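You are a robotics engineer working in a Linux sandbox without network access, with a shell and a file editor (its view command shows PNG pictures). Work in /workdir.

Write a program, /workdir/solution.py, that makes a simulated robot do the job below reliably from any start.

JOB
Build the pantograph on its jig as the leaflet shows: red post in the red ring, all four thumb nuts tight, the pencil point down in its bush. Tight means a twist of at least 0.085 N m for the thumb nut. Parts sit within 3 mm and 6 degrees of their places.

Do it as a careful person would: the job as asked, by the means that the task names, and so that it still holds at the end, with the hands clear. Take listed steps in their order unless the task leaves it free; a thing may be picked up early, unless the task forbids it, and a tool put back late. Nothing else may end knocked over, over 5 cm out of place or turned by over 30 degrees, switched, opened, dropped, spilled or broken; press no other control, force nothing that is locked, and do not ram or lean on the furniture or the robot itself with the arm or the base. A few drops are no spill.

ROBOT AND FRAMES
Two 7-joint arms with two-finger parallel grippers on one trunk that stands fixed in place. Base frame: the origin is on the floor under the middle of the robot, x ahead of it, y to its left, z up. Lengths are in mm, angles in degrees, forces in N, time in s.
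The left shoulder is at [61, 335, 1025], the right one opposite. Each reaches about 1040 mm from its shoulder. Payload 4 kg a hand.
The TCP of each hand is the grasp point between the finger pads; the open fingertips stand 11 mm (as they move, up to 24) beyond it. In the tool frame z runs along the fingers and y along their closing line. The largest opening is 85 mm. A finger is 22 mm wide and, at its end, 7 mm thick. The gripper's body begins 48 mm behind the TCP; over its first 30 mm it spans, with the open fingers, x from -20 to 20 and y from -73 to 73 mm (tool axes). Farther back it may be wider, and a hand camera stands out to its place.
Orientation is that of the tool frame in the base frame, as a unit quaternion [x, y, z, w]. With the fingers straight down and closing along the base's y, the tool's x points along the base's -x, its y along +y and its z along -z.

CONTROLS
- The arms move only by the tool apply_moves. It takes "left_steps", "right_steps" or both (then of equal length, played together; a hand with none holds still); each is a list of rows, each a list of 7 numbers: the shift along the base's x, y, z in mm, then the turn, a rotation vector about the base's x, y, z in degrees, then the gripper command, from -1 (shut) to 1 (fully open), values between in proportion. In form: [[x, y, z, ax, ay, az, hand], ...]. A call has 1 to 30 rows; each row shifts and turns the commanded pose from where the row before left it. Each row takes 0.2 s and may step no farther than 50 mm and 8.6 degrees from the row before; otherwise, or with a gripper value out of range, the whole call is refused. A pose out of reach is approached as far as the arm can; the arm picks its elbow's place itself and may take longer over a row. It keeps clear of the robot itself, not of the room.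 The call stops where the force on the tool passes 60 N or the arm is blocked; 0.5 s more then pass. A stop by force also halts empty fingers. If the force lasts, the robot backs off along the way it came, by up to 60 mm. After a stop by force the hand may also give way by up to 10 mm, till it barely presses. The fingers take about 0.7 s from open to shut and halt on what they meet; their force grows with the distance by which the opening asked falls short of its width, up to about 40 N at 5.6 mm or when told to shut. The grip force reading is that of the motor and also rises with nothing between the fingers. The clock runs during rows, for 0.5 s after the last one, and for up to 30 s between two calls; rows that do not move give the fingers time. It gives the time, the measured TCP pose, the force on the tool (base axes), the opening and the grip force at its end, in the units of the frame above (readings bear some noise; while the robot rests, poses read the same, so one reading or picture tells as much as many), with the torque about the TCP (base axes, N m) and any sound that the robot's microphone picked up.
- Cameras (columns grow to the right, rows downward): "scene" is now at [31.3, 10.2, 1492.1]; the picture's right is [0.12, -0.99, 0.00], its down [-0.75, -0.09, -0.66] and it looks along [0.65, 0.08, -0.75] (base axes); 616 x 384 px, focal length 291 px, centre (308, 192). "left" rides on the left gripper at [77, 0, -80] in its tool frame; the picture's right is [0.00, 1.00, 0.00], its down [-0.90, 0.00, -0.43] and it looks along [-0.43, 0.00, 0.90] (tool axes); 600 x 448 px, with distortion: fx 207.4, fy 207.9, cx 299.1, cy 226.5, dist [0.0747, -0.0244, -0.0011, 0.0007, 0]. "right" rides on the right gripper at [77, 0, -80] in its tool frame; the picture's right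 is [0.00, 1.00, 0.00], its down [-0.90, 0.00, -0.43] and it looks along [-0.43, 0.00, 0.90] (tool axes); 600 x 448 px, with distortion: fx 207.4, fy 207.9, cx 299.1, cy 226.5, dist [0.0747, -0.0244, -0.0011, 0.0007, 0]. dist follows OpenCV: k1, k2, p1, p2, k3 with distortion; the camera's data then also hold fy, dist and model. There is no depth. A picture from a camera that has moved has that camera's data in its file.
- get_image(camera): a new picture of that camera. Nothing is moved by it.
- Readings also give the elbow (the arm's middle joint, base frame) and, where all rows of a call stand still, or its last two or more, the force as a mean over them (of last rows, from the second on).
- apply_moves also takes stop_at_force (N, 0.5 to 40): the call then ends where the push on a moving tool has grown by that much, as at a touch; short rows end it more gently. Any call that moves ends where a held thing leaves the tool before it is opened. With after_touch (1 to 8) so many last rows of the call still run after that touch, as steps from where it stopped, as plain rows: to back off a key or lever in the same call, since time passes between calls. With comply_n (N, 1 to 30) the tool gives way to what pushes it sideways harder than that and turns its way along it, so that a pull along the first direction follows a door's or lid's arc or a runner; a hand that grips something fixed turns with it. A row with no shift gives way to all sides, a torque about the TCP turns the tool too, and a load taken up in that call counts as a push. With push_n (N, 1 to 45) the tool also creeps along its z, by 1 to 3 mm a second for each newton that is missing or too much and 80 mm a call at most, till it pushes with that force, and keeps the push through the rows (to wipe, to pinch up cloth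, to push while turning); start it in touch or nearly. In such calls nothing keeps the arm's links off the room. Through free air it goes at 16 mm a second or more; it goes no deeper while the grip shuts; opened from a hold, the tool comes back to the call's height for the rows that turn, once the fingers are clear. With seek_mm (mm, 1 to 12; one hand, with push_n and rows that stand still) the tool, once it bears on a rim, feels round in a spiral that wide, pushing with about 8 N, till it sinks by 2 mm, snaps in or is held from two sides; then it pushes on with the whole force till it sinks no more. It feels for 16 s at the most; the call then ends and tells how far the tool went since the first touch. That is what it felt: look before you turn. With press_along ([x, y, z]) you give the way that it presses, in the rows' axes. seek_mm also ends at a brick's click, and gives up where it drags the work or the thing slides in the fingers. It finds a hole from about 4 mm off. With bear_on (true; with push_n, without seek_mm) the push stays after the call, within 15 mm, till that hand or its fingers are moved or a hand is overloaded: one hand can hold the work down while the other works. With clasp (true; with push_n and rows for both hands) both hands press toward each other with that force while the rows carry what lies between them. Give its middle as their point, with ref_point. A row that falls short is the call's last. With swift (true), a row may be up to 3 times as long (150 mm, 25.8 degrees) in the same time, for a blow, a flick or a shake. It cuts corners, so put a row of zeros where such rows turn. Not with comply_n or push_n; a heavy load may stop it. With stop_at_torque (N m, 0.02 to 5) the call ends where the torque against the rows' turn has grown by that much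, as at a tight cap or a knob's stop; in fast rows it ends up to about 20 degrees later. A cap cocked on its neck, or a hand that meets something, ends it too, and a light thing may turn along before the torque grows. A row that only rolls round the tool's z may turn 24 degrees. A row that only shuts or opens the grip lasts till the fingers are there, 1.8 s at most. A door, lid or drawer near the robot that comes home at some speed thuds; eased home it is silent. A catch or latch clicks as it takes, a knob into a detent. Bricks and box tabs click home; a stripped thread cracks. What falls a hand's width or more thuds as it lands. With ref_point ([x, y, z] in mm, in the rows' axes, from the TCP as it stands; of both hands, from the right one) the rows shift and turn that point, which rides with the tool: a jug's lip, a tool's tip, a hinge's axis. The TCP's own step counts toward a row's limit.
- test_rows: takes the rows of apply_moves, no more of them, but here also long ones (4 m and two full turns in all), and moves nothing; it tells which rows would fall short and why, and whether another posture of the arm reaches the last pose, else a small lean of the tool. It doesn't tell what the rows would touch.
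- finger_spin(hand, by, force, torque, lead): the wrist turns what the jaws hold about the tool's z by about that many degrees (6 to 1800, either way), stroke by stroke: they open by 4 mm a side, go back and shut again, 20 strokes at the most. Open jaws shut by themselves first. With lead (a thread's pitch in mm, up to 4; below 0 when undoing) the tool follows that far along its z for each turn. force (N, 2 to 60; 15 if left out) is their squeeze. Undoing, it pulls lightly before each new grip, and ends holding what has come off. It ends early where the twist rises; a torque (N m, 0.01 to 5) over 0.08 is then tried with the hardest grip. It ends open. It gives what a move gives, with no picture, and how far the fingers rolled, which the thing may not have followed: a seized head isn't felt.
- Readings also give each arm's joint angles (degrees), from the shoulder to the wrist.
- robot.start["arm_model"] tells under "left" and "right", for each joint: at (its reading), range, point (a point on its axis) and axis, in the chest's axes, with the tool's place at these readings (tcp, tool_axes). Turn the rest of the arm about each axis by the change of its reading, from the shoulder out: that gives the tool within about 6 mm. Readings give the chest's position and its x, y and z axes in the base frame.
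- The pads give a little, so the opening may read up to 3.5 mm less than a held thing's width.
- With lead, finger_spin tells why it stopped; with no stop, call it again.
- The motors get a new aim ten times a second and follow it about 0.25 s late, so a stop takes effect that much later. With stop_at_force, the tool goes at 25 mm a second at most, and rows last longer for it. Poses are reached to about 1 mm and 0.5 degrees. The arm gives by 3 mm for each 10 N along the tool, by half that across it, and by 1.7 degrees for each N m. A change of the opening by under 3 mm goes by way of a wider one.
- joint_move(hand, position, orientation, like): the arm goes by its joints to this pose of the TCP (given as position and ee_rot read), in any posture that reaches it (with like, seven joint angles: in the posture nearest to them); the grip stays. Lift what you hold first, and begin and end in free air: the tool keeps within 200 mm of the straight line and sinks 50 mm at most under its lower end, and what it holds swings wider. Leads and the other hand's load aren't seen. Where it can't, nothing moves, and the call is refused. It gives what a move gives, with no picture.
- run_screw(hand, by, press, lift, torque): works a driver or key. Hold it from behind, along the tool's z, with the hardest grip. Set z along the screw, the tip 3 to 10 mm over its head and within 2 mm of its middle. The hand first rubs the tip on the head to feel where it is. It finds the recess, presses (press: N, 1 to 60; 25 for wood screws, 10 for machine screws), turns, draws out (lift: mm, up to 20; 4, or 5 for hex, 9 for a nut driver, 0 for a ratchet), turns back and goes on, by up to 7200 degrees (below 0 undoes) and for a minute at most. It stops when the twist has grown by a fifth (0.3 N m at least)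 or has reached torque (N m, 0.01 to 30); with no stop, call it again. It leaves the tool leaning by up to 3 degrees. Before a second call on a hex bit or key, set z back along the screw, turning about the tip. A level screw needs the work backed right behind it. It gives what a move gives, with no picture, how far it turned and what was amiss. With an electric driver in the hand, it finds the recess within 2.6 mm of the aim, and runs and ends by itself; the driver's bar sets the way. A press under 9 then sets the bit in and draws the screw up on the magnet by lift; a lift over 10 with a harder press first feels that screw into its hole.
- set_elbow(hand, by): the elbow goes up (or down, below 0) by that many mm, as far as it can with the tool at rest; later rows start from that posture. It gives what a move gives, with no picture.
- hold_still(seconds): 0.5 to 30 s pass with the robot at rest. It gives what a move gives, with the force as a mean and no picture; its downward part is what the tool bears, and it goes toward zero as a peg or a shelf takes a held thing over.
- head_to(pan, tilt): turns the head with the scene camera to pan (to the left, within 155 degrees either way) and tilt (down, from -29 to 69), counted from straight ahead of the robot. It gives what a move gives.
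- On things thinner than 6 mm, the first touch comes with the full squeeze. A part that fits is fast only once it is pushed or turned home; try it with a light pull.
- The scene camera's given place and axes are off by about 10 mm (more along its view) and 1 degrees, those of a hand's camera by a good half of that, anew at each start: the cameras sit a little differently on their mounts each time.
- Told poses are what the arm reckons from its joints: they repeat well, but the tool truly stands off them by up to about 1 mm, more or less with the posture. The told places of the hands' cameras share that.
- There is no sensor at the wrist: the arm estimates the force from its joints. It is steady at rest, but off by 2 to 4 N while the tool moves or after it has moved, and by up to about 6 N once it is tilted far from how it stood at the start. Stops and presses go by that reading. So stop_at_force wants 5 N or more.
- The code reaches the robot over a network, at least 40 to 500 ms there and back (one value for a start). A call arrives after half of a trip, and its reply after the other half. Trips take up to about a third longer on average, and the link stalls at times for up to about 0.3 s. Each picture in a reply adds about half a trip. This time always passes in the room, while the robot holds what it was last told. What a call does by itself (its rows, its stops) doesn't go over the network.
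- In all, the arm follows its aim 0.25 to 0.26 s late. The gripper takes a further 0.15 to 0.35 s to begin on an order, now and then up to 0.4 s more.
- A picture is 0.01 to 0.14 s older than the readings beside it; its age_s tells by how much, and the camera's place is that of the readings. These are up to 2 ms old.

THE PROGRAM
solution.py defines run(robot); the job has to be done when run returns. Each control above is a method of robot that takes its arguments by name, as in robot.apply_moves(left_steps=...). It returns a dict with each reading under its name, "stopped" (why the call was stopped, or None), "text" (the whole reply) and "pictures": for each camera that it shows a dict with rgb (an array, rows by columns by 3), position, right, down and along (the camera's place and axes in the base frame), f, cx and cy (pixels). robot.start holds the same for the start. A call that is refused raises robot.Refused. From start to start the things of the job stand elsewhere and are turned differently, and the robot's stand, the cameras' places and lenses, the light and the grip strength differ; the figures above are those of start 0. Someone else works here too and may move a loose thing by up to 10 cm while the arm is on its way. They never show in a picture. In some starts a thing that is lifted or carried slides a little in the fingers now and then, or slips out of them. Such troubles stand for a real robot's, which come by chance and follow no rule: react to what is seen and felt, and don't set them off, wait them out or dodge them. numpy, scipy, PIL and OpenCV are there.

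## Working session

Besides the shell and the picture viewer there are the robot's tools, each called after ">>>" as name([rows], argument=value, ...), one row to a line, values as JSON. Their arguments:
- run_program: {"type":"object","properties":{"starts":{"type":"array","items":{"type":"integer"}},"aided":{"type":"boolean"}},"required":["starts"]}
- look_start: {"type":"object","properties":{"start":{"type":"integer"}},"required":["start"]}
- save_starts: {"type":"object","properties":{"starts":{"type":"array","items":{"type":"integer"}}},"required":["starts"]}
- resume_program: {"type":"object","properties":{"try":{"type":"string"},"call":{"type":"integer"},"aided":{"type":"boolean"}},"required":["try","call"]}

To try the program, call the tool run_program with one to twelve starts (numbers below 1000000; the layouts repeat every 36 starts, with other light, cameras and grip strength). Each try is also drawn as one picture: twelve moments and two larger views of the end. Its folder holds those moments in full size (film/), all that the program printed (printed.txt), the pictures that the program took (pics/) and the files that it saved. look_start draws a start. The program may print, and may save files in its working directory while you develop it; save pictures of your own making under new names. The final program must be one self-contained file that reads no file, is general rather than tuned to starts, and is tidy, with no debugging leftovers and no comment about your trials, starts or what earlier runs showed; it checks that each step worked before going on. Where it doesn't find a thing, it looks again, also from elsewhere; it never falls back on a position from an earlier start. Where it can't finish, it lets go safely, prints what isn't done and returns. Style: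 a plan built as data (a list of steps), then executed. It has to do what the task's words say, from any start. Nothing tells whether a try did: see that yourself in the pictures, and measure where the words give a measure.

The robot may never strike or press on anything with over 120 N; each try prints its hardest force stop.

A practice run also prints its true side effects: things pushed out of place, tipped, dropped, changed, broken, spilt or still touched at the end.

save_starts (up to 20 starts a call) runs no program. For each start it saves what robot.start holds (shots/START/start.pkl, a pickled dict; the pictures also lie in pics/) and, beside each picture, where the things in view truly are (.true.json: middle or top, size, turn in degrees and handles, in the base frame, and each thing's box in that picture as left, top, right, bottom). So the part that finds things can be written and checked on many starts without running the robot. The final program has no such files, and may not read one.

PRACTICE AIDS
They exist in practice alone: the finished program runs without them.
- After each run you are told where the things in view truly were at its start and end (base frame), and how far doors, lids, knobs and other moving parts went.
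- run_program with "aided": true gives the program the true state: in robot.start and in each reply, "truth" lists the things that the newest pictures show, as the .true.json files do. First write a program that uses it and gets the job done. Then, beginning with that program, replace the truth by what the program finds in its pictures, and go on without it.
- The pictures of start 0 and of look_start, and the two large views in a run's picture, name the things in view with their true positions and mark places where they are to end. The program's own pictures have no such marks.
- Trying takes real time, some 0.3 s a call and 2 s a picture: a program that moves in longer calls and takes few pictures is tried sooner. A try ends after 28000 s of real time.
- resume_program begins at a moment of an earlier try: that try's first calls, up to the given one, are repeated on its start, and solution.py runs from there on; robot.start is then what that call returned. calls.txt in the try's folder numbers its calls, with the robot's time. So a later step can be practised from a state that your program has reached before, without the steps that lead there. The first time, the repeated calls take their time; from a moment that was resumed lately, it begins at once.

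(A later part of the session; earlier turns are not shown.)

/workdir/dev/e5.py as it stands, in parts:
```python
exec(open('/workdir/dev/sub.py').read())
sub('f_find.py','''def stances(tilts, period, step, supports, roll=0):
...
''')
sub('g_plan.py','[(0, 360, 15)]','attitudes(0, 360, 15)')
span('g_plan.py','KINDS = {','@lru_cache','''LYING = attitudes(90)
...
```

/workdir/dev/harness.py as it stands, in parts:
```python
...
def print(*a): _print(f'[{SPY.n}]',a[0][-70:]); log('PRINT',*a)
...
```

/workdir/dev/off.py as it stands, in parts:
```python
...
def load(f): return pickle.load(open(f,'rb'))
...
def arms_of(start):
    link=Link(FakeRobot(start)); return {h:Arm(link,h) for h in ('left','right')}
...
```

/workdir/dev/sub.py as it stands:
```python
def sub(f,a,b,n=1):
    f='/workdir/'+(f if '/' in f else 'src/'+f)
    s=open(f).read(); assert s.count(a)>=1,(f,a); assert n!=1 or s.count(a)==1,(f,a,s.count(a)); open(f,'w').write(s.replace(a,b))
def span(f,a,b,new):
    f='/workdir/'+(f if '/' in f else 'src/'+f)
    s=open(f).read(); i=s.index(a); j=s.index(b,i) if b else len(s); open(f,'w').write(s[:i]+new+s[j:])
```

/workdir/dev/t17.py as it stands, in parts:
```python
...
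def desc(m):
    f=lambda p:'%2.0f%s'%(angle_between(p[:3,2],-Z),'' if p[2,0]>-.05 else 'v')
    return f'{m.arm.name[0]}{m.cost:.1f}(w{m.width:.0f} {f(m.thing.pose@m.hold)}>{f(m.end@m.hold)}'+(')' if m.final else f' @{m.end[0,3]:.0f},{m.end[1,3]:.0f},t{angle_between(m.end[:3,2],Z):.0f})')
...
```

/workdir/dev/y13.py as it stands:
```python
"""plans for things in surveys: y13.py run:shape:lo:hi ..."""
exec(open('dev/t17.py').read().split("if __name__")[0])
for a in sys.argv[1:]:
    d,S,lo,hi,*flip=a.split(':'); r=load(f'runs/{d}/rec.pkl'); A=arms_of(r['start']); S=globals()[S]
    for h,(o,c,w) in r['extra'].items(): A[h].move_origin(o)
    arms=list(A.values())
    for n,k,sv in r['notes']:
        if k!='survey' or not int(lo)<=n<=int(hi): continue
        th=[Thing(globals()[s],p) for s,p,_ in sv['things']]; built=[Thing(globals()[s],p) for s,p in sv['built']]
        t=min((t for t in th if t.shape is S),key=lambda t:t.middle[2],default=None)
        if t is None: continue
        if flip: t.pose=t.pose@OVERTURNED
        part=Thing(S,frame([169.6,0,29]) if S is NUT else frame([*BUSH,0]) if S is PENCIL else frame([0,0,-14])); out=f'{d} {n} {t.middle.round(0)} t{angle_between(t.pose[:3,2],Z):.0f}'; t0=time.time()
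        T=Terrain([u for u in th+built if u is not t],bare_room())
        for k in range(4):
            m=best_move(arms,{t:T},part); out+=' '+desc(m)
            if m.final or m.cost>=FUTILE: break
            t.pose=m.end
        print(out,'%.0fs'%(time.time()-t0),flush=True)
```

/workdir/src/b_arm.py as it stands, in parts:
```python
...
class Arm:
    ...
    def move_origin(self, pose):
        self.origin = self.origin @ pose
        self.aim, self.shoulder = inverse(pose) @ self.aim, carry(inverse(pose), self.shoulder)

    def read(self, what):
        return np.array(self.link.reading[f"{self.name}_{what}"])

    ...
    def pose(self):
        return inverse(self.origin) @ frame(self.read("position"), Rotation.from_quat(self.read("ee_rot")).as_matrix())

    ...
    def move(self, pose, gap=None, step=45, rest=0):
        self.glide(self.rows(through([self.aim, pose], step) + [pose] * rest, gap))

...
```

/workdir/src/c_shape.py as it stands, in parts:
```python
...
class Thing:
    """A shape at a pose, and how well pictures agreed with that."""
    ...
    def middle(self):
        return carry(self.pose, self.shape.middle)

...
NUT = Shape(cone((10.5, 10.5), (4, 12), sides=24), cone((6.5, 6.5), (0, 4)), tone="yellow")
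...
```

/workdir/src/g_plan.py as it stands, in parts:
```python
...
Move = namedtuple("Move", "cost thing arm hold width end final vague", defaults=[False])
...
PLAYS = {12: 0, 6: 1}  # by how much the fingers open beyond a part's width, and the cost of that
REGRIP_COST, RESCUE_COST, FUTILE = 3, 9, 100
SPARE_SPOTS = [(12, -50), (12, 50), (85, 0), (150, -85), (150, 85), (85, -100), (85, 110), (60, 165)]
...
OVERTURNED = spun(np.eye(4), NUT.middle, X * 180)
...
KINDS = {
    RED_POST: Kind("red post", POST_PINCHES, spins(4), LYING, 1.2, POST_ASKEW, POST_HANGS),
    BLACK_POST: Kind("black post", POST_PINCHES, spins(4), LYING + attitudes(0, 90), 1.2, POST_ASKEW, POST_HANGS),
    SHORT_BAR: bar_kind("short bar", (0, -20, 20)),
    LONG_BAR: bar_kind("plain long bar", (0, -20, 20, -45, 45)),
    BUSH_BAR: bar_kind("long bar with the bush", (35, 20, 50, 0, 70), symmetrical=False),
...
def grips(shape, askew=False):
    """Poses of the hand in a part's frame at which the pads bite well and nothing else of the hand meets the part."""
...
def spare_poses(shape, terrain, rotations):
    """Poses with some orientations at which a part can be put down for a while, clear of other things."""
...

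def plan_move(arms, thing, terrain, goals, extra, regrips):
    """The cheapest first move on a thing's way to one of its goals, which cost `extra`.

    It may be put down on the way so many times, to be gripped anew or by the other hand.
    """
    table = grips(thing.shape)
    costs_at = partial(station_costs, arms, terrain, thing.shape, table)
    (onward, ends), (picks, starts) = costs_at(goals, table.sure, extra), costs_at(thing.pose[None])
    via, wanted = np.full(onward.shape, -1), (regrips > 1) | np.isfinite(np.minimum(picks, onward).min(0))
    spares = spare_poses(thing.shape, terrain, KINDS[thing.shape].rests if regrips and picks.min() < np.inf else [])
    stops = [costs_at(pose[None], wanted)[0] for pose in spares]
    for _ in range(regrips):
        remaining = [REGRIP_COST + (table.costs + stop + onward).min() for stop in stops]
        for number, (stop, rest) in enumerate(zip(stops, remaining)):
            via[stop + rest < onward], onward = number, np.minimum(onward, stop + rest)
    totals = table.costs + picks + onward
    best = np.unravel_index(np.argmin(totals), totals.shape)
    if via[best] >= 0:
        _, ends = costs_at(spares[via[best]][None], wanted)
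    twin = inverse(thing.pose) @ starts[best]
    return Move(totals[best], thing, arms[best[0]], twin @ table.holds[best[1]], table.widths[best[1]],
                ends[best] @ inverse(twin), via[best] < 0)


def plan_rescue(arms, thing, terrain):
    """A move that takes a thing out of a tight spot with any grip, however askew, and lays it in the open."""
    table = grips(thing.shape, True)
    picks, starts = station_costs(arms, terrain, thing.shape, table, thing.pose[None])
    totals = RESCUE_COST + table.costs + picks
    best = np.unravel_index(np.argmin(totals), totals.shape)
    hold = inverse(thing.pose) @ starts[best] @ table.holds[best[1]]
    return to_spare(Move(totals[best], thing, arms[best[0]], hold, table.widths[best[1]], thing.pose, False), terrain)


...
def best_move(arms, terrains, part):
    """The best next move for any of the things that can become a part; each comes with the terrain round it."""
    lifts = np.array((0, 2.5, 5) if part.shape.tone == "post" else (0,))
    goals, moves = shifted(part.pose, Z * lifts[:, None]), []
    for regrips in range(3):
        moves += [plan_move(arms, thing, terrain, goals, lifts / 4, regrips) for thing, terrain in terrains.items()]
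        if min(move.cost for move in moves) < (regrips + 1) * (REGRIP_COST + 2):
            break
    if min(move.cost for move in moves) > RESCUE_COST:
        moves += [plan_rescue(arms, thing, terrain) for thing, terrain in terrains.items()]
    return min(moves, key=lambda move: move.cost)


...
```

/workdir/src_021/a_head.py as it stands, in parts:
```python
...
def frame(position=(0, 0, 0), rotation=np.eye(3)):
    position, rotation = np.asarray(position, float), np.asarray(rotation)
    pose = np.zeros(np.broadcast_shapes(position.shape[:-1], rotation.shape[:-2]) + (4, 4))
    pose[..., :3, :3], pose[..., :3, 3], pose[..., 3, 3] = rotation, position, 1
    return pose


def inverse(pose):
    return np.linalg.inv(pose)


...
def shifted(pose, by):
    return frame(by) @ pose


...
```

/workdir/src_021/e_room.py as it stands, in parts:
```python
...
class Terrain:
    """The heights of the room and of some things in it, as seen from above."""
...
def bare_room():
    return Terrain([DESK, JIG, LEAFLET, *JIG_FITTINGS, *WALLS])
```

```bash
cd /workdir && cat src/d_view.py src/f_find.py
```

```text
# ---------------------------------------------------------------- pictures

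LIGHT, DARK, UNGREEN = (0.4, 0.5, 0.1), (-0.3, -0.5, -0.2), (0.5, -1.2, 0.5)
TONES = {"light": [LIGHT], "dark": [DARK], "red": [(1, -1, 0)], "wood": [(1, -0.2, -0.7), (0.6, 0, 0)],
         "yellow": [(0.4, 0.7, -1.1), (0.25, 0.25, 0), (-0.25, -0.25, 0)], "brown": [(1.2, -1.3, 0)],
         "post": [DARK, UNGREEN, (0.2, 0.2, 0.2)]}
COLOURS = ["post", "red", "yellow", "wood", "brown"]
SWAY = 0.5  # mm by which a camera may stand aside from where the arm reckons it
BLOOM = 0.3  # pixels by which blur may swell or shrink an outline

Fit = namedtuple("Fit", "pose score count camera_error")


class View:
    """A picture of a hand camera."""

    def __init__(self, arm, picture):
        self.arm, self.picture, self.gap = arm, picture, arm.width
        self.rgb = np.ascontiguousarray(picture["rgb"])
        axes = Rotation.from_matrix(np.transpose([picture[name] for name in ("right", "down", "along")]))
        self.told = frame(picture["position"], axes.as_matrix())
        self.mount = inverse(arm.origin @ arm.pose) @ self.told

    @property
    def pose(self):
        return inverse(self.arm.origin) @ self.told @ self.arm.camera_error

    def project(self, points, camera=None):
        """Pixels of points; those that the lens cannot show land far outside."""
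        camera, lens = self.pose if camera is None else camera, self.picture
        x, y, depth = np.moveaxis((points - camera[:3, 3]) @ camera[:3, :3], -1, 0)
        x, y = x / np.maximum(depth, 1), y / np.maximum(depth, 1)
        k1, k2, p1, p2, k3 = lens["dist"]
        r2 = x * x + y * y
        scale = 1 + r2 * (k1 + r2 * (k2 + r2 * k3))
        pixels = np.stack([lens["cx"] - 0.5 + lens["f"] * (x * scale + 2 * p1 * x * y + p2 * (r2 + 2 * x * x)),
                           lens["cy"] - 0.5 + lens["fy"] * (y * scale + 2 * p2 * x * y + p1 * (r2 + 2 * y * y))], -1)
        return np.where(((depth < 1) | (r2 > 3.2))[..., None], -1e3, pixels)

    @cached_property
    def unhidden(self):
        """Where the picture is not covered by the hand itself."""
        mask = np.zeros(self.rgb.shape[:2], np.uint8)
        mask[4:-4, 4:-4] = 1
        for solid in hand_shape(round(self.gap)).solids[:8]:
            pixels = self.project(np.vstack([solid.corners, solid.points]), self.mount @ self.arm.camera_error)
            if (pixels[:, 0] > -999).any():
                cv2.fillConvexPoly(mask, cv2.convexHull(pixels[pixels[:, 0] > -999].round().astype(np.int32)), 0)
        return cv2.erode(mask, np.ones((5, 5), np.uint8))

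    def shows(self, pixels):
        return sample(self.unhidden, pixels, cv2.INTER_NEAREST) > 0

    @cached_property
    def backdrop(self):
        """Where the picture would show the bare table, and where the jig's bare top, with nothing lying about."""
        lens, (height, width) = self.picture, self.rgb.shape[:2]
        pixels = np.stack(np.meshgrid(np.arange(1.0, width, 2), np.arange(1.0, height, 2)), -1).reshape(-1, 1, 2)
        matrix = np.array([[lens["f"], 0, lens["cx"]], [0, lens["fy"], lens["cy"]], [0, 0, 1]])
        rays = level(cv2.undistortPoints(pixels, matrix, np.array(lens["dist"]))[:, 0], 1) @ self.pose[:3, :3].T
        eye, rays[:, 2] = self.pose[:3, 3], np.minimum(rays[:, 2], -0.01)
        on_table, on_jig = (eye + rays * ((z - eye[2]) / rays[:, 2:]) for z in (TABLE, 0))
        table = (DESK.distance(on_table - 5 * Z) < 0) & ~JIG.hides(eye, on_table) & ~LEAFLET.hides(eye, on_table)
        jig = JIG.distance(on_jig - 5 * Z) < 0
        for joint in JOINTS.values():
            jig &= np.linalg.norm(on_jig[:, :2] - joint, axis=1) > 15
        for fitting in JIG_FITTINGS:
            jig &= ~fitting.hides(eye, on_jig - 4 * Z)
        return [cv2.resize(cv2.erode(mask.reshape(height // 2, -1).astype(np.uint8), None), (width, height))
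                for mask in (table, jig)]

    @cached_property
    def colours(self):
        """How much each pixel looks like each of COLOURS, from 0 to 1."""
        def shades(rgb):
            red, green, blue = np.moveaxis(np.log(rgb / self.arm.white + 10), -1, 0)
            return red - green, green - blue, green

        table, jig = self.backdrop
        redder, yellower, light = shades(cv2.GaussianBlur(self.rgb.astype(np.float32), (0, 0), 0.8))
        grey = ramp(abs(redder), 0.11, 0.06) * ramp(abs(yellower), 0.16, 0.08) * table
        dark = ramp(shades(cv2.medianBlur(self.rgb, 51))[2] - light, 0.2, 0.45) * ramp(redder, 0.14, 0.07)
        red = ramp(redder - yellower / 2 + 0.15 * ramp(self.rgb[..., 0], 225.0, 250.0), 0.25, 0.4)  # glare pales it
        yellow = ramp(yellower, 0.36, 0.5)
        wood = ramp(yellower - redder, 0.02, 0.08) * ramp(redder, -0.09, -0.05) * ramp(yellower, 0.05, 0.12)
        post = np.max([grey, dark, red], axis=0) * np.maximum(table | jig, 0.3)
        return (np.dstack([post, red, yellow, wood * (1 - yellow), ramp(redder, 0.02, 0.08)]) * 255).astype(np.uint8)

    def colours_at(self, points):
        """Colours where points show, and the weight that this view has for them."""
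        pixels = self.project(points)
        weight = self.shows(pixels) * ramp(np.linalg.norm(points - self.pose[:3, 3], axis=-1), 480, 250)
        return sample(self.colours, pixels) / 255, weight

    def edges(self, tone, pixels, normals, reach):
        """How far along each normal one of the tones falls most steeply, and by how much; in shade it counts more."""
        steps = np.arange(-reach - 2, reach + 2.1, 0.25)
        line = pixels[:, None] + normals[:, None] * steps[:, None]
        beside = normals[:, None, ::-1] * [1, -1]
        profile = sum(sample(self.rgb, line + beside * k) / 3 for k in (-1, 0, 1)) / self.arm.white
        fall, steps = ((profile[:, :-8] - profile[:, 8:]) @ np.transpose(TONES[tone])).max(-1), steps[4:-4]
        best = np.argmax(fall * (1 - 0.4 * (steps / (reach + 1)) ** 2), axis=1)
        peak = fall[np.arange(len(fall)), best]
        weights = np.maximum(fall - peak[:, None] / 2, 0) * (abs(steps - steps[best, None]) < 1.3)
        shade = np.clip(110 / (sample(self.rgb, pixels + 2.5 * normals).mean(-1) + 15), 1, 2.5)
        return (weights * steps).sum(1) / (weights.sum(1) + 1e-9), peak * shade

    def from_above(self, low, high, z, pixel=1.0):
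        """The picture laid flat on a level plane, which of it is valid, and each pixel's place."""
        places = np.stack(np.meshgrid(*(np.arange(a, b, pixel) for a, b in zip(low, high)), [z], indexing="ij"), -1)
        pixels = self.project(places[:, :, 0])
        return sample(self.rgb, pixels) / self.arm.white, self.shows(pixels), places[:, :, 0]


def ramp(value, none, full):
    return np.clip((value - none) / (full - none), 0, 1)


def sample(image, pixels, method=cv2.INTER_LINEAR):
    """The image's values at a list or a grid of pixels."""
    found = cv2.remap(image, pixels.reshape(-1, *pixels.shape[-2:]).astype(np.float32), None, method)
    return found.reshape(pixels.shape[:-1] + image.shape[2:])


def nudge(vector):
    return frame(vector[:3], turn(vector[3:]))


def fit(model, pose, views, slack, reaches=(6, 4, 3, 2, 1.5), screens=(), camera_slack=1e-4):
    """Move a model till its contours lie on the pictures' edges.

    `slack` is how far it may be from `pose`, along and about the axes; `camera_slack` is the same for the camera on
    its mount. Each view may also sway a little. The score is the share of the contour in view that lies on an edge.
    """
    stiffness = np.r_[slack, np.broadcast_to(camera_slack, 6), BLOOM, np.full(2 * len(views), SWAY)] ** -2.0
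    hinge = frame(carry(pose, model.middle))
    cameras, change = [view.pose for view in views], np.zeros(len(stiffness))
    for reach in reaches:
        moved, rows = hinge @ nudge(change[:6]) @ inverse(hinge) @ pose, [np.zeros((0, len(change) + 3))]
        for own, view, camera, sway in zip(np.eye(len(views)), views, cameras, change[13:].reshape(-1, 2)):
            for slopes, *found in match(model, moved, view, camera @ nudge(change[6:12] + [*sway, 0, 0, 0, 0]),
                                        reach, screens):
                rows.append(np.column_stack([slopes, np.kron(own, slopes[:, 6:8]), *found]))
        slopes, (misses, strengths, clear) = np.vstack(rows)[:, :-3], np.vstack(rows)[:, -3:].T
        misses, trust = misses - change[12], ramp(strengths, 6, 18) * clear
        spread, step = np.hypot(0.7, np.linalg.norm(slopes[:, :3], axis=1) / 2), 0 * change
        for share in (0.6, 0.45, 0.35):
            scale = spread * reach * share
            weighted = slopes.T * trust / (scale ** 2 + (misses - slopes @ step) ** 2) / 4
            step = np.linalg.solve(weighted @ slopes + np.diag(stiffness), weighted @ misses - stiffness * change)
        change += step
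    score = (trust * np.exp(-((misses - slopes @ step) / spread) ** 2)).sum() / max(clear.sum(), 0.6 * len(clear), 25)
    return Fit(hinge @ nudge(change[:6]) @ inverse(hinge) @ pose, score, clear.sum(), nudge(change[6:12]))


def match(model, pose, view, camera, reach, screens):
    """For each contour point in view: how it answers to the unknowns of `fit`, its miss, its edge's strength,
    and whether it is clear of the screens."""
    eye, middle = camera[:3, 3], carry(pose, model.middle)
    for tone, points, tangents, outward in model.contours(carry(inverse(pose), eye)):
        if not len(points):
            continue
        points, tangents, outward = carry(pose, points), tangents @ pose[:3, :3].T, outward @ pose[:3, :3].T
        pixels = view.project(points + np.vstack([0 * X, X, Y, Z])[:, None] / 10, camera)
        seen = view.shows(pixels[0]) & (pixels[..., 0].min(0) > 0)
        if seen.any():
            clear = ~np.any([screen.hides(eye, points[seen]) for screen in screens] + [~seen[seen]], axis=0)
            points, motion = points[seen], (pixels[1:] - pixels[0])[:, seen] * 10
            normals = unit(np.einsum("knp,nk->np", motion, tangents[seen])[:, ::-1] * [1, -1])
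            normals *= np.sign(np.einsum("knp,nk,np->n", motion, outward[seen], normals))[:, None]
            pull = np.einsum("knp,np->nk", motion, normals)
            slopes = np.c_[pull, np.radians(np.cross(points - middle, pull)), -pull @ camera[:3, :3],
                           -np.radians(np.cross(points - eye, pull)) @ camera[:3, :3], np.ones(len(pull))]
            yield slopes, *view.edges(tone, pixels[0, seen], normals, reach), clear


def blobs(mask, places, areas):
    """Middle, heading and length of the patches of a mask whose area in square mm is in a range."""
    labels, found = ndimage.label(mask)[0], []
    pixel_area = (places[1, 1] - places[0, 0])[:2].prod()
    for number, window in enumerate(ndimage.find_objects(labels), 1):
        points = places[window][labels[window] == number]
        if areas[0] <= len(points) * pixel_area <= areas[1]:
            spread, directions = np.linalg.eigh(np.cov(points[:, :2].T))
            found.append((points.mean(0), heading(directions[:, 1]), np.sqrt(12 * spread[1])))
    return found


# ---------------------------------------------------------------- finding the parts

Search = namedtuple("Search", "shape colour stances most tries least")
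FLAT, FREE = (6, 6, 3, 0.02, 0.02, 10), (4, 4, 4, 8, 8, 8)
GROUNDED, SEATED = (3, 3, 0.1, 0.02, 0.02, 4), (1.5, 1.5, 6, 3, 3, 3)
TWINS = {RED_POST: BLACK_POST, BUSH_BAR: LONG_BAR}
FLOORS = (TABLE, 0, 18)
CHANCE = 0.2  # the score of an outline that is laid on nothing in particular


def attitudes(tilt, period=360, step=30, roll=0):
    """The orientations of a thing that is tilted toward one heading after another."""
    return [turn(Z * yaw) @ turn(-X * tilt) @ turn(Z * roll) for yaw in range(0, period, step)]


def stances(tilts, period, step, supports, roll=0):
    """Ways in which a thing may rest: its orientation and the height of what bears it."""
    return [stance for tilt in tilts for stance in product(attitudes(tilt, period, step, roll), supports)]


SEARCHES = [
    Search(BOARD, "brown", stances([0], 180, 4, [TABLE]), 1, 3, 0.4),
    Search(LONG_BAR, "wood", stances([0], 180, 3, (TABLE, -4, 12)), 2, 4, 0.55),
    Search(SHORT_BAR, "wood", stances([0], 180, 5, (TABLE, -4, 12)), 2, 4, 0.55),
    Search(REST, "brown", stances([0], 180, 4, [TABLE]), 1, 3, 0.25),
    Search(NUT, "yellow", stances([0], 1, 1, FLOORS) + stances([90], 360, 30, FLOORS), 4, 40, 0.45),
    Search(PENCIL, "yellow", stances([0], 1, 1, (TABLE + 5, 0)) + stances([90], 360, 6, FLOORS), 1, 4, 0.5),
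    Search(BLACK_POST, "post", stances([0], 90, 30, FLOORS) + stances([90], 360, 20, FLOORS)
           + stances([52], 360, 20, [TABLE]) + stances([80], 360, 20, [TABLE], roll=45), 4, 60, 0.3),
]
LEANING = [stance for roll in (0, 30, 60) for stance in stances((35, 45, 57, 68, 80), 360, 15, [TABLE], roll)]


def mean_colours(views, points):
    """What the views together show at points, and their summed weight."""
    total, weights = 0, 1e-6
    for view in views:
        colours, weight = view.colours_at(points)
        total, weights = total + colours * weight[..., None], weights + weight
    return total / weights[..., None], weights


class Votes:
    """The colours that several views show at the points of a grid, layer by layer."""

    PITCH, RISE = 2.5, 4

    def __init__(self, views, low, high):
        self.views, self.low, self.layers = views, np.array(low, float), {}
        self.grid = np.stack(np.meshgrid(*(np.arange(a, b, self.PITCH) for a, b in zip(low, high)), indexing="ij"), -1)

    def layer(self, z):
        number = round(z / self.RISE)
        if number not in self.layers:
            points = np.dstack([self.grid, np.full(self.grid.shape[:2], number * self.RISE)])
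            self.layers[number] = mean_colours(self.views, points)[0].astype(np.float32)
        return self.layers[number]

    def mean_over(self, cells, offsets, channel):
        """The mean of a colour over a pattern of points, for the pattern set at each cell."""
        steps = np.round(offsets[:, :2] / self.PITCH).astype(int)
        total = 0
        for (dx, dy), z in zip(steps, offsets[:, 2]):
            rows, columns = (cells[:, 0] + dx).clip(0, len(self.grid) - 1), cells[:, 1] + dy
            total = total + self.layer(z)[rows, columns.clip(0, self.grid.shape[1] - 1), channel]
        return total / len(offsets)

    def guesses(self, search):
        """Poses at which the thing's colour fills its shape and ends at its outline, the likeliest first."""
        channel, shape, found = COLOURS.index(search.colour), search.shape, []
        inside, around = shape.probes
        anchor = inside[np.argmin(np.linalg.norm(inside - inside.mean(0), axis=1))]
        for rotation, support in search.stances:
            heights = shape.corners @ rotation[2]
            pose = frame(Z * (support - heights.min()) - rotation @ anchor * [1, 1, 0], rotation)
            cells = np.argwhere(self.layer(carry(pose, anchor)[2])[..., channel] > 0.3)
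            filled = self.mean_over(cells, carry(pose, inside), channel)
            cells, filled = cells[filled > 0.3], filled[filled > 0.3]
            if len(cells):
                beside = np.isinf(shape.entry(shape.middle + 1e4 * rotation[2], around))
                beside &= (around @ rotation[2] > heights.min()) & (around @ rotation[2] < heights.max() + 3)
                scores = filled - self.mean_over(cells, carry(pose, around[beside][:60]), channel)
                while scores.max() > 0.2:
                    best = np.argmax(scores)
                    found.append((scores[best], shifted(pose, [*self.grid[tuple(cells[best])], 0])))
                    scores[np.linalg.norm(cells - cells[best], axis=1) < max(5, shape.radius / 8)] = 0
        return [Thing(shape, pose) for _, pose in sorted(found, key=lambda guess: -guess[0])]


def nearest_views(views, point, count):
    usable = [view for view in views if view.shows(view.project(point[None]))[0]]
    return sorted(usable, key=lambda view: np.linalg.norm(view.pose[:3, 3] - point))[:count]


def overlap(thing, other):
    """Whether two things would share much of their room."""
    if np.linalg.norm(thing.middle - other.middle) > thing.shape.radius + other.shape.radius:
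        return False
    if thing.shape is other.shape and np.linalg.norm(thing.heart - other.heart) < 12.5:
        return True
    if other.distance(carry(thing.pose, thing.shape.top)[None])[0] < -3.5:
        return True
    return any((b.distance(carry(a.pose, a.shape.probes[0])) < 0).mean() > 0.15
               for a, b in ((thing, other), (other, thing)))


def on_table(point):
    return DESK.distance(level([point[:2]], TABLE - 15))[0] < 5 and LEAFLET.distance(point[None])[0] > 0


def near(thing, things):
    """The other things that may screen a thing."""
    return [other for other in things
            if other is not thing and other.distance(thing.middle[None])[0] < thing.shape.radius + 40]


def best_of(fits):
    return max(fits, key=lambda found: found.score)


def tilt_of(pose):
    """How far a pose is from upright or flat."""
    return abs(wrap(angle_between(pose[:3, 2], Z), 90))


def lies_square(pose):
    return tilt_of(pose) < 0.5


def settle(shape, poses, views, screens):
    """Fit a thing from some poses, and keep the fit that the most edges speak for.

    A tilt has to agree clearly better with the pictures, the more so where there is nothing to lean on.
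    """
    def evidence(found):
        thing = Thing(shape, found.pose)
        propped = any(other.distance(thing.cloud).min() < 3 for other in screens)
        doubt = 0 if lies_square(found.pose) else 0.05 if propped else 0.2
        return (found.score - CHANCE - doubt - any(overlap(thing, other) for other in screens)) * found.count

    fits = []
    for pose in poses:
        fits.append(fit(shape, pose, views, FLAT, (5, 4, 3, 2, 1.5), screens))
        for _ in range((fits[-1].score > CHANCE) * (1 if lies_square(pose) else 2)):
            free = fit(shape, fits[-1].pose, views, FREE, (4, 3, 2, 2, 1.5), screens)
            fits += [free] * bool(np.radians(tilt_of(free.pose)) * shape.radius > 2)
    return Thing(shape, *max(fits, key=evidence)[:2])


def find(search, votes, known):
    """The things of one kind that the views show, other than the known ones; the likeliest first."""
    shape, groups, things = search.shape, [], []
    for guess in votes.guesses(search):
        group = next((group for group in groups if np.linalg.norm(group[0].heart - guess.heart) < 13), None)
        if (group is None or len(group) < search.tries) and on_table(guess.heart) \
                and not any(overlap(guess, other) for other in known):
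            groups.append([guess]) if group is None else group.append(guess)
    for group in groups:
        if len(things) > 1 + 3 * search.most or any(sure.score > 0.7 and overlap(group[0], sure) for sure in things):
            continue
        views, screens = nearest_views(votes.views, group[0].heart, 5), near(group[0], known)
        rough = sorted((fit(shape, guess.pose, views[:3], FLAT, (5, 3), screens) for guess in group),
                       key=lambda found: (CHANCE - found.score) * found.count)
        if isinstance(shape, Bar) and rough[0].score > 0.4:
            rough = [best_of(fit(shape, rough[0].pose @ frame(X * slide), views, FLAT, (4, 2), screens)
                             for slide in range(-36, 37, 6))]
        things.append(settle(shape, [found.pose for found in rough[:4]], views, screens))
    accepted = []
    for thing in sorted(things, key=lambda thing: -thing.score):
        if thing.score > search.least and not any(overlap(thing, other) for other in known + accepted):
            accepted.append(thing)
    return [identify(thing, votes.views) for thing in accepted]


def identify(thing, views):
    """Tell the red post from the black ones, and the bar with the bush from the plain one."""
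    def share(colour, points):
        return mean_colours(views, carry(thing.pose, points))[0][:, COLOURS.index(colour)].mean()

    if thing.shape is BLACK_POST and share("red", level(circle(6) * 3, 14)) > 0.3:
        thing.shape = RED_POST
    if thing.shape is LONG_BAR:
        ends = [share("yellow", level(circle(8) * 5.5 + [100 * end, 0], 15)) for end in (1, -1)]
        if max(ends) > 0.3:
            thing.shape, thing.pose = BUSH_BAR, thing.pose @ frame(rotation=turn(Z * 180 * np.argmax(ends)))
    return thing
```

```bash
cd /workdir && cat dev/t17.py && cat build.sh && cat dev/mock.py && cat dev/sub.py && cat dev/lg.sh
```

```text
exec(open('/workdir/dev/off.py').read())
import json
def bar_at(a,b,z): 
    a,b=np.array(a,float),np.array(b,float); return frame([*(a+b)/2,z],turn(Z*heading(b-a)))
J=JOINTS
STEPS=[(RED_POST,frame([*J['ring'],-14]))]+[(BLACK_POST,frame([*J[k],-14])) for k in('far','left','right')]+[(LONG_BAR,bar_at(PIVOT,J['far'],10)),(SHORT_BAR,bar_at(J['ring'],J['right'],10)),(SHORT_BAR,bar_at(J['ring'],J['left'],16)),(BUSH_BAR,bar_at(J['far'],BUSH,16))]+[(NUT,frame([*J[k],29])) for k in J]+[(PENCIL,frame([*BUSH,0]))]
def layout(s):
    st=load(f'shots/{s}/start.pkl'); A=arms_of(st); seen={}
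    for f in glob.glob(f'shots/{s}/pics/*.true.json'):
        for t in json.load(open(f))['things']: seen[(t['name'],tuple(t['centre']))]=t
    rings=np.array([(600,71),(529,71),(600,142),(529,142),(600,-70),(565,107),(529,0),(565,36),(600,0),(635,-35)])
    nuts=np.mean([t['centre'][:2] for t in seen.values() if 'nut' in t['name']],0); bar=np.array([t['centre'][:2] for t in seen.values() if 'plain' in t['name']][0])
    o=frame([*rings[np.argmin(np.linalg.norm(rings+[70,-182]-nuts,axis=1)+.5*np.linalg.norm(rings+[88,295]-bar,axis=1))],753])
    if not any('board' in k[0] for k in seen): seen['board']=dict(name='fittings board',centre=[nuts[0]+25,nuts[1]-25,748],yaw=-90,tilt=0)
    for a in A.values(): a.move_origin(o)
    return A,[Thing(*true_pose(t,o)) for t in seen.values() if true_pose(t,o)[0] is not None],o
def desc(m):
    f=lambda p:'%2.0f%s'%(angle_between(p[:3,2],-Z),'' if p[2,0]>-.05 else 'v')
    return f'{m.arm.name[0]}{m.cost:.1f}(w{m.width:.0f} {f(m.thing.pose@m.hold)}>{f(m.end@m.hold)}'+(')' if m.final else f' @{m.end[0,3]:.0f},{m.end[1,3]:.0f},t{angle_between(m.end[:3,2],Z):.0f})')
if __name__=='__main__':
  for s in map(int,sys.argv[1:]):
    t0=time.time(); A,loose,o=layout(s); arms=list(A.values()); built=[]; out=f'{s} {o[:2,3]} '
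    for shape,goal in STEPS:
        out+=' '+NAMES[shape][:2]+':'
        if not any(t.shape is shape for t in loose): out+='none'; built.append(Thing(shape,goal)); continue
        post=shape in(RED_POST,BLACK_POST)
        goals=np.array([shifted(goal,Z*k) for k in ((0,2.5,5) if post else (0,))]); extra=(0,.6,1.5) if post else 0
        for k in range(4):
            for regrip in range(3):
                m=min((plan_move(arms,t,Terrain([u for u in loose+built if u is not t],bare_room()),goals,extra,regrip) for t in loose if t.shape is shape),key=lambda m:m.cost)
                if m.cost<(regrip+1)*(REGRIP_COST+2.5): break
            out+=desc(m); m.thing.pose=m.end
            if m.final: break
        loose.remove(m.thing); built.append(Thing(shape,shifted(goal,-Z*6*(shape is NUT))))
        if shape is NUT:
            k=plan_stroke(arms,Terrain(loose+built[:-1],bare_room()),built[-1]); out+=f'[{k.arm.name[0]}{k.cost:.1f} {angle_between(k.start[:3,2],-Z):.0f} {k.angle}]'
    print(out,f'{time.time()-t0:.0f}s',flush=True)
cd /workdir; if [ "$1" = final ]; then cat src/*.py > solution.py; else cat src/*.py $1 dev/harness.py > solution.py; fi; python3 -c "import ast;ast.parse(open('solution.py').read())"
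__name__='x'
exec(open('/workdir/dev/t17.py').read())
class Mock:
    class Refused(Exception): pass
    def __init__(s,st,o):
        s.start=st; s.r=dict(st); s.t=0; s.n=0; s.o=o; s.b=None; s.pics=0; s.loaded=False
        s.aim={h:frame(st[h+'_position'],Rotation.from_quat(st[h+'_ee_rot']).as_matrix()) for h in('left','right')}
        s.A=arms_of(st); s.worst=0
    def reply(s,stopped=None):
        s.n+=1; s.t+=.8; s.r=dict(s.r,stopped=stopped,text=''); return s.r
    def apply_moves(s,**k):
        h='left' if 'left_steps' in k else 'right'; rows=k[h+'_steps']; assert 1<=len(rows)<=30; stopped=None
        for row in rows:
            P=s.aim[h]; roll=np.linalg.norm(row[:3])<.01 and np.linalg.norm(np.cross(unit(np.array(row[3:6])),P[:3,2]))<.02
            assert np.linalg.norm(row[:3])<=50 and np.linalg.norm(row[3:6])<=(24 if roll else 8.6),row
            Q=frame(P[:3,3]+row[:3],turn(row[3:6])@P[:3,:3]); s.t+=.2
            if 'stop_at_force' in k and row[6]==-1 and not s.b.held and Q[2,3]-tip_reach(0)<752.5: stopped='force'; break
            s.aim[h]=Q; st,be,ro,_=s.A[h].posture(Q); assert s.n<3 or abs(ro-s.A[h].posture(P)[2])<60,('roll jump',ro); s.worst=max(s.worst,s.A[h].strain(Q)*(s.n>3))
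        P=s.aim[h]; gap=(rows[-1][6]+1)/2*85; w=max(gap,s.b.held if gap<1 else 20.8 if gap<20 else 0)
        s.r=dict(s.r); s.r.update({h+'_position':P[:3,3],h+'_ee_rot':Rotation.from_matrix(P[:3,:3]).as_quat(),h+'_gripper_width':w,h+'_joint angles':[0]*6+[s.A[h].posture(P)[2]],h+'_torque':[0,0,.25*(gap<1)]})
        return s.reply(stopped)
    def hold_still(s,seconds): s.t+=seconds; return s.reply()
    def get_image(s,camera):
        C=s.aim[camera]@CAMERA; s.pics+=1; s.t+=.5
        return dict(pictures={camera:dict(s.start['pictures'][camera],position=C[:3,3],right=C[:3,0],down=C[:3,1],along=C[:3,2])})
def fit(model,pose,views,*a,**k): return Fit(pose,.9 - .01*pose[2,3]/100,100,np.eye(4))
def balance(*a): pass
class Votes:
    def __init__(s,*a): pass
_B=Builder
Arm.raise_elbow=lambda s:None
Arm.true_up=lambda s:None
class Builder(_B):
    def __init__(s,r): super().__init__(r); r.b=s; s.held=0
    def screw(s,n): s.held=20.8; super().screw(n)
    def look_closer(s,thing,*a):
        arm = s.arms[int(thing.middle[1] < 60)]
        [s.look_at(arm, thing.middle, 160, lean, roll) for lean, roll in ((20, 110), (35, 180), (20, 250))]
        return [thing]
    def route(s,arm,goal,points,terrain):
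        try: return super().route(arm,goal,points,terrain)
        except Trouble:
            print('   NOWAY',sys._getframe(2).f_code.co_name,vec(arm.aim)[:3],swing_twist(arm.aim[:3,:3]),np.array(arm.posture(arm.aim)),'->',goal[:3,3],swing_twist(goal[:3,:3]),np.array(arm.posture(goal)),[terrain.headroom(carry(p,points),2)[0] for p in (arm.aim,goal)]); raise
    def pick(s,m):
        if VERB: print('   ',NAMES[m.thing.shape],desc(m),round(s.link.robot.t))
        s.held=m.width; super().pick(m)
VERB=len(sys.argv)==2
for s in map(int,sys.argv[1:]):
    t0=time.time(); A,loose,o=layout(s); M=Mock(load(f'shots/{s}/start.pkl'),o)
    def find_jig(arm): arm.glide(arm.rows(arm.sweep([viewpoints(arm,np.array([640,50,753.]),340)[0]]))); return o
    def find(se,votes,known): return [t for t in loose if TWINS.get(t.shape,t.shape) is se.shape and not any(np.linalg.norm(t.middle-b.middle)<7 for b in M.b.built)]
    print('start',s,end=' '); run(M); print(f'   sim {M.t:.0f}s calls {M.n} pics {M.pics} strain {M.worst:.2f} cpu {time.time()-t0:.0f}',flush=True)
def sub(f,a,b,n=1):
    f='/workdir/'+(f if '/' in f else 'src/'+f)
    s=open(f).read(); assert s.count(a)>=1,(f,a); assert n!=1 or s.count(a)==1,(f,a,s.count(a)); open(f,'w').write(s.replace(a,b))
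def span(f,a,b,new):
    f='/workdir/'+(f if '/' in f else 'src/'+f)
    s=open(f).read(); i=s.index(a); j=s.index(b,i) if b else len(s); open(f,'w').write(s[:i]+new+s[j:])
#!/bin/bash
# lg.sh run from-call to-call : events only
awk -v a=$2 -v b=$3 '/^  #/{n=substr($1,2)+0; next} n>=a && n<=b && !/SEEN (BOARD|REST)/ && !/FIT confirm/{print n": "$0}' runs/$1/log.txt | grep -E -v "${4:-XXXX}" | cut -c1-170 | sed 's/  */ /g'
```

```bash
cd /workdir && cat > dev/y14.py <<'E'
exec(open('dev/t17.py').read().split("if __name__")[0])
d='022_start91'; r=load(f'runs/{d}/rec.pkl'); A=arms_of(r['start']); S=NUT
for h,(o,c,w) in r['extra'].items(): A[h].move_origin(o)
arms=list(A.values())
sv=[sv for n,k,sv in r['notes'] if k=='survey' and 260<=n<=270][0]
th=[Thing(globals()[s],p) for s,p,_ in sv['things']]; built=[Thing(globals()[s],p) for s,p in sv['built']]
t=min((t for t in th if t.shape is S),key=lambda t:t.middle[2])
T=Terrain([u for u in th+built if u is not t],bare_room())
g=grips(NUT); ang=np.degrees(np.arctan2(g.holds[:,0,2],-g.holds[:,2,2]))
print(len(g.holds), sorted(set(ang.round())))
for spot in [(12,-50,0),(85,0,0),(150,85,0),(60,165,-18)]:
  t.pose=frame(spot)@OVERTURNED
  for rg in range(3):
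    t0=time.time(); m=plan_move(arms,t,T,frame([169.6,0,29])[None],0,rg); print(spot,rg,desc(m),round(time.time()-t0,1))
  print('   rescue',desc(plan_rescue(arms,t,T)))
E
python3 dev/y14.py
```

```text
1008 [np.float64(-172.0), np.float64(-165.0), np.float64(-158.0), np.float64(-150.0), np.float64(-142.0), np.float64(-135.0), np.float64(-128.0), np.float64(-120.0), np.float64(-113.0), np.float64(-105.0), np.float64(-97.0), np.float64(-90.0), np.float64(-82.0), np.float64(-75.0), np.float64(-68.0), np.float64(-60.0), np.float64(-52.0), np.float64(-45.0), np.float64(-38.0), np.float64(-30.0), np.float64(-22.0), np.float64(-15.0), np.float64(-7.0), np.float64(0.0), np.float64(7.0), np.float64(15.0), np.float64(23.0), np.float64(30.0), np.float64(38.0), np.float64(45.0), np.float64(52.0), np.float64(60.0), np.float64(68.0), np.float64(75.0), np.float64(82.0), np.float64(90.0), np.float64(98.0), np.float64(105.0), np.float64(113.0), np.float64(120.0), np.float64(128.0), np.float64(135.0), np.float64(142.0), np.float64(150.0), np.float64(158.0), np.float64(165.0), np.float64(172.0), np.float64(180.0)]
(12, -50, 0) 0 linf(w21  0>180) 0.4
(12, -50, 0) 1 linf(w21  0>180) 2.8
(12, -50, 0) 2 linf(w21  0>180) 7.6
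   rescue r13.0(w21  0> 0 @84,-100,t180)
(85, 0, 0) 0 linf(w21  0>180) 0.5
(85, 0, 0) 1 linf(w21  0>180) 3.4
(85, 0, 0) 2 linf(w21  0>180) 12.0
   rescue l12.3(w21  0> 0 @86,110,t180)
(150, 85, 0) 0 linf(w21  0>180) 0.5
(150, 85, 0) 1 linf(w21  0>180) 4.4
(150, 85, 0) 2 linf(w21  0>180) 13.3
   rescue l12.5(w21  8> 8 @150,84,t180)
(60, 165, -18) 0 linf(w21  0>180) 0.7
(60, 165, -18) 1 linf(w21  0>180) 4.2
(60, 165, -18) 2 linf(w21  0>180) 12.8
   rescue l12.2(w21  0> 0 @60,164,t180)
```

```bash
cd /workdir && cat > dev/y15.py <<'E'
exec(open('dev/y14.py').read().split("for spot in")[0].replace("print(len","#"))
t.pose=frame((12,-50,0))@OVERTURNED
ca=partial(station_costs,arms,T,NUT,g)
def show(n,c):
    c=c.min(0)+g.costs
    print(n,{int(a):round(float(c[ang.round()==a].min()),1) for a in sorted(set(ang.round())) if np.isfinite(c[ang.round()==a].min())})
show('pick',ca(t.pose[None])[0])
show('goal',ca(frame([169.6,0,29])[None])[0])
sp=spare_poses(NUT,T,KINDS[NUT].rests); print(len(sp), set(map(tuple,sp[:,:3,3].round(-1))))
show('spare',ca(sp[np.abs(sp[:,2,2])<.5])[0])
E
python3 dev/y15.py
```

```text
pick {-172: 0.9, -165: 1.2, -158: 1.7, -150: 2.1, -142: 4.1, 135: 9.6, 142: 4.2, 150: 2.2, 158: 1.7, 165: 1.2, 172: 0.9, 180: 0.7}
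goal {-52: 1.6, -45: 1.2, -38: 0.8, -30: 0.4, -22: 0.3, -15: 0.1, -7: 1.2, 7: 1.8, 15: 0.5, 23: 0.5, 30: 0.7, 38: 0.9, 45: 1.2, 52: 1.6}
104 {(np.float64(50.0), np.float64(160.0), np.float64(-10.0)), (np.float64(10.0), np.float64(-60.0), np.float64(10.0)), (np.float64(10.0), np.float64(50.0), np.float64(-0.0)), (np.float64(80.0), np.float64(0.0), np.float64(10.0)), (np.float64(160.0), np.float64(-80.0), np.float64(10.0)), (np.float64(150.0), np.float64(90.0), np.float64(10.0)), (np.float64(140.0), np.float64(90.0), np.float64(10.0)), (np.float64(90.0), np.float64(-110.0), np.float64(10.0)), (np.float64(90.0), np.float64(-0.0), np.float64(10.0)), (np.float64(80.0), np.float64(-90.0), np.float64(10.0)), (np.float64(20.0), np.float64(60.0), np.float64(10.0)), (np.float64(70.0), np.float64(170.0), np.float64(-10.0)), (np.float64(60.0), np.float64(170.0), np.float64(-20.0)), (np.float64(80.0), np.float64(-110.0), np.float64(10.0)), (np.float64(80.0), np.float64(110.0), np.float64(10.0)), (np.float64(10.0), np.float64(-50.0), np.float64(10.0)), (np.float64(90.0), np.float64(110.0), np.float64(10.0)), (np.float64(10.0), np.float64(60.0), np.float64(10.0)), (np.float64(20.0), np.float64(-50.0), np.float64(10.0)), (np.float64(20.0), np.float64(40.0), np.float64(10.0)), (np.float64(150.0), np.float64(-80.0), np.float64(10.0)), (np.float64(150.0), np.float64(90.0), np.float64(-0.0)), (np.float64(90.0), np.float64(0.0), np.float64(-0.0)), (np.float64(160.0), np.float64(80.0), np.float64(10.0)), (np.float64(90.0), np.float64(10.0), np.float64(10.0)), (np.float64(140.0), np.float64(-80.0), np.float64(10.0)), (np.float64(50.0), np.float64(170.0), np.float64(-10.0)), (np.float64(10.0), np.float64(40.0), np.float64(10.0)), (np.float64(60.0), np.float64(160.0), np.float64(-10.0)), (np.float64(0.0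), np.float64(50.0), np.float64(10.0)), (np.float64(90.0), np.float64(110.0), np.float64(-0.0)), (np.float64(80.0), np.float64(10.0), np.float64(10.0)), (np.float64(90.0), np.float64(-100.0), np.float64(10.0)), (np.float64(10.0), np.float64(-50.0), np.float64(-0.0)), (np.float64(20.0), np.float64(-40.0), np.float64(10.0)), (np.float64(150.0), np.float64(80.0), np.float64(10.0)), (np.float64(160.0), np.float64(-90.0), np.float64(10.0)), (np.float64(150.0), np.float64(-80.0), np.float64(-0.0)), (np.float64(80.0), np.float64(-100.0), np.float64(10.0)), (np.float64(90.0), np.float64(100.0), np.float64(10.0)), (np.float64(90.0), np.float64(-10.0), np.float64(10.0)), (np.float64(90.0), np.float64(120.0), np.float64(10.0)), (np.float64(80.0), np.float64(100.0), np.float64(10.0)), (np.float64(160.0), np.float64(90.0), np.float64(10.0)), (np.float64(80.0), np.float64(120.0), np.float64(10.0)), (np.float64(10.0), np.float64(-40.0), np.float64(10.0)), (np.float64(140.0), np.float64(80.0), np.float64(10.0)), (np.float64(60.0), np.float64(170.0), np.float64(-10.0)), (np.float64(20.0), np.float64(50.0), np.float64(10.0)), (np.float64(80.0), np.float64(-10.0), np.float64(10.0)), (np.float64(10.0), np.float64(50.0), np.float64(10.0)), (np.float64(20.0), np.float64(-60.0), np.float64(10.0)), (np.float64(150.0), np.float64(-90.0), np.float64(10.0)), (np.float64(140.0), np.float64(-90.0), np.float64(10.0)), (np.float64(90.0), np.float64(-100.0), np.float64(-0.0)), (np.float64(70.0), np.float64(160.0), np.float64(-10.0)), (np.float64(90.0), np.float64(-90.0), np.float64(10.0)), (np.float64(0.0), np.float64(-50.0), np.float64(10.0))}
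spare {-142: 2.0, -135: 1.5, -128: 1.2, -120: 0.7, -113: 0.4, -105: 0.2, -97: 0.0, -90: 0.0, -82: 0.0, -75: 0.2, -68: 0.5, -60: 0.8, -52: 1.2, -45: 1.5, -38: 2.9, 38: 2.0, 45: 1.5, 52: 1.2, 60: 0.7, 68: 0.4, 75: 0.2, 82: 0.0, 90: 0.0, 98: 0.0, 105: 0.2, 113: 0.5, 120: 0.8, 128: 1.2, 135: 1.5, 142: 2.9}
```

```bash
cd /workdir && cat >> dev/y15.py <<'E'
picks=ca(t.pose[None])[0]; onward=ca(frame([169.6,0,29])[None],g.sure)[0]
for p in sp[::9]:
    st=ca(p[None])[0]
    print(p[:3,3].round(),p[:3,2].round(1),(st+picks+g.costs).min().round(1),(st+onward+g.costs).min().round(1))
k=np.isfinite(picks.min(0))&(abs(abs(ang)-142)<1)
print(np.c_[ang[k],g.holds[k,:3,3],g.costs[k],picks[:,k].T, ca(sp[np.abs(sp[:,2,2])<.5])[0][:,k].T])
E
python3 dev/y15.py | tail -n +5
```

```text
[ 12. -58.  10.] [0. 1. 0.] inf 5.4
[  4. -50.  10.] [ 1. -0.  0.] inf inf
[16. 57. 10.] [-0.5 -0.9  0. ] inf inf
[89. -7. 10.] [-0.5  0.9  0. ] inf 4.5
[78. -4. 10.] [0.9 0.5 0. ] inf inf
[150. -77.  10.] [-0. -1.  0.] inf 2.8
[157.  81.  10.] [-0.9  0.5  0. ] inf 5.0
[146.  78.  10.] [0.5 0.9 0. ] inf inf
[ 81. -93.  10.] [ 0.5 -0.9  0. ] inf 5.4
[ 93. 110.  10.] [-1.  0.  0.] inf 3.1
[ 85. 111.  -0.] [0. 0. 1.] inf 0.2
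[ 53. 169.  -8.] [ 0.9 -0.5  0. ] inf inf
[[ 142.5   -10.38    0.    -15.26    2.47    2.39    3.47     inf     inf]
 [ 142.5    -9.77    0.    -14.47    1.65    2.58    3.75     inf     inf]
 [-142.5    10.38    0.    -15.26    2.47    2.25    3.35     inf     inf]
 [-142.5     9.77    0.    -14.47    1.65    2.44    3.64     inf     inf]]
```

```bash
cd /workdir && cp -r src src_022b && cat > /tmp/e.py <<'E'
exec(open('/workdir/dev/sub.py').read())
sub('g_plan.py','''def plan_move(arms, thing, terrain, goals, extra, regrips):
    """The cheapest first move on a thing's way to one of its goals, which cost `extra`.

    It may be put down on the way so many times, to be gripped anew or by the other hand.
    """''','''def plan_move(arms, thing, terrain, goals, extra, regrips, fall):
    """The cheapest first move on a thing's way to one of its goals, which cost `extra`.

    It may be put down on the way so many times, to be gripped anew or by the other hand; `fall` is how far over
    the ground it is then let go, to leave room for the fingertips.
    """''')
sub('g_plan.py','''    stops = [costs_at(pose[None], wanted)[0] for pose in spares]
''','''    spares = shifted(spares, Z * fall)
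    stops = [costs_at(pose[None], wanted)[0] for pose in spares]
''')
sub('g_plan.py','''    return Move(totals[best], thing, arms[best[0]], twin @ table.holds[best[1]], table.widths[best[1]],
                ends[best] @ inverse(twin), via[best] < 0)''','''    return Move(totals[best] + fall, thing, arms[best[0]], twin @ table.holds[best[1]], table.widths[best[1]],
                ends[best] @ inverse(twin), via[best] < 0, fall > 0)''')
span('g_plan.py','    for regrips in range(3):\n        moves +=','    return min(moves','''    for regrips, fall, good_enough in ((0, 0, 5), (1, 0, 10), (2, 0, RESCUE_COST), (1, 3, FUTILE)):
        moves += [plan_move(arms, thing, terrain, goals, lifts / 4, regrips, fall)
                  for thing, terrain in terrains.items()]
        if min(move.cost for move in moves) < good_enough:
            break
    if min(move.cost for move in moves) > RESCUE_COST:
        moves += [plan_rescue(arms, thing, terrain) for thing, terrain in terrains.items()]
''')
sub('g_plan.py','REGRIP_COST, RESCUE_COST, FUTILE = 3, 9, 100','REGRIP_COST, RESCUE_COST, FUTILE = 3, 15, 100')
E
python3 /tmp/e.py; sed -i 's/for rg in range(3):/for rg,fall in ((1,2),(1,3),(1,4)):/; s/\[None\],0,rg)/[None],0,rg,fall)/' dev/y14.py; sed -i 's/^print(len(g.holds).*//' dev/y14.py; head -5 dev/off.py; python3 dev/y14.py
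```

```text
"""offline helpers: exec the src files"""
import glob, pickle, sys, os, time
exec(''.join(open(f).read() for f in sorted(glob.glob('/workdir/src/*.py'))))
np.set_printoptions(precision=2,suppress=True,linewidth=180)
CAMERA = frame([77, 0, -80], turn(-Y * 25.5) @ turn(Z * 90))
(12, -50, 0) 1 l18.6(w21 45>45v @85,118,t90) 5.2
(12, -50, 0) 1 l15.3(w21 38v>53 @85,118,t90) 6.2
(12, -50, 0) 1 l15.5(w21 38v>53 @85,118,t90) 6.4
   rescue r19.0(w21  0> 0 @84,-100,t180)
(85, 0, 0) 1 l17.1(w21 45>45v @85,118,t90) 5.8
(85, 0, 0) 1 l14.9(w21 38v>53 @85,118,t90) 5.3
(85, 0, 0) 1 l15.1(w21 38v>53 @85,118,t90) 6.1
   rescue l18.3(w21  0> 0 @86,110,t180)
(150, 85, 0) 1 l12.7(w21 45>45v @85,118,t90) 5.8
(150, 85, 0) 1 l13.2(w21 45>45v @85,118,t90) 6.3
(150, 85, 0) 1 l14.1(w21 45>45v @85,118,t90) 6.6
   rescue l18.5(w21  8> 8 @150,84,t180)
(60, 165, -18) 1 l12.8(w21 45>45v @85,118,t90) 6.6
(60, 165, -18) 1 l13.3(w21 45>45v @85,118,t90) 6.0
(60, 165, -18) 1 l14.1(w21 38v>53 @85,118,t90) 6.5
   rescue l18.2(w21  0> 0 @60,164,t180)
```

```bash
cd /workdir && cat > /tmp/e.py <<'E'
exec(open('/workdir/dev/sub.py').read())
sub('g_plan.py','(2, 0, RESCUE_COST), (1, 3, FUTILE)):','(2, 0, 15), (1, 3, FUTILE)):')
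sub('g_plan.py','''        if min(move.cost for move in moves) < good_enough:
            break
    if min(move.cost for move in moves) > RESCUE_COST:
        moves += [plan_rescue(arms, thing, terrain) for thing, terrain in terrains.items()]
''','''        if min(move.cost for move in moves) < good_enough:
            break
    else:
        moves = [plan_rescue(arms, thing, terrain) for thing, terrain in terrains.items()]
''')
sub('g_plan.py','REGRIP_COST, RESCUE_COST, FUTILE = 3, 15, 100','REGRIP_COST, FUTILE = 3, 100')
sub('g_plan.py','totals = RESCUE_COST + table.costs + picks','totals = table.costs + picks')
E
python3 /tmp/e.py; grep -n RESCUE src/*.py; (python3 dev/y13.py 022_start91:NUT:260:270:f 022_start81:RED_POST:0:60 022_start93:NUT:300:600 > /tmp/o1 2>&1 &  python3 dev/mock.py 3 30 > /tmp/o2 2>&1; wait); cut -c1-220 /tmp/o1 | head -12; cat /tmp/o2
```

```text
022_start91 268 [  73. -165.  -12.] t180 r4.2(w21  0> 0 @84,-100,t180) r13.8(w21 45>45v @85,-108,t90) l3.1(w21 38v>53) 67s
start 3 The pantograph is built.
   sim 999s calls 355 pics 70 strain 0.57 cpu 59
start 30 The pantograph is built.
   sim 969s calls 345 pics 69 strain 0.58 cpu 44
```

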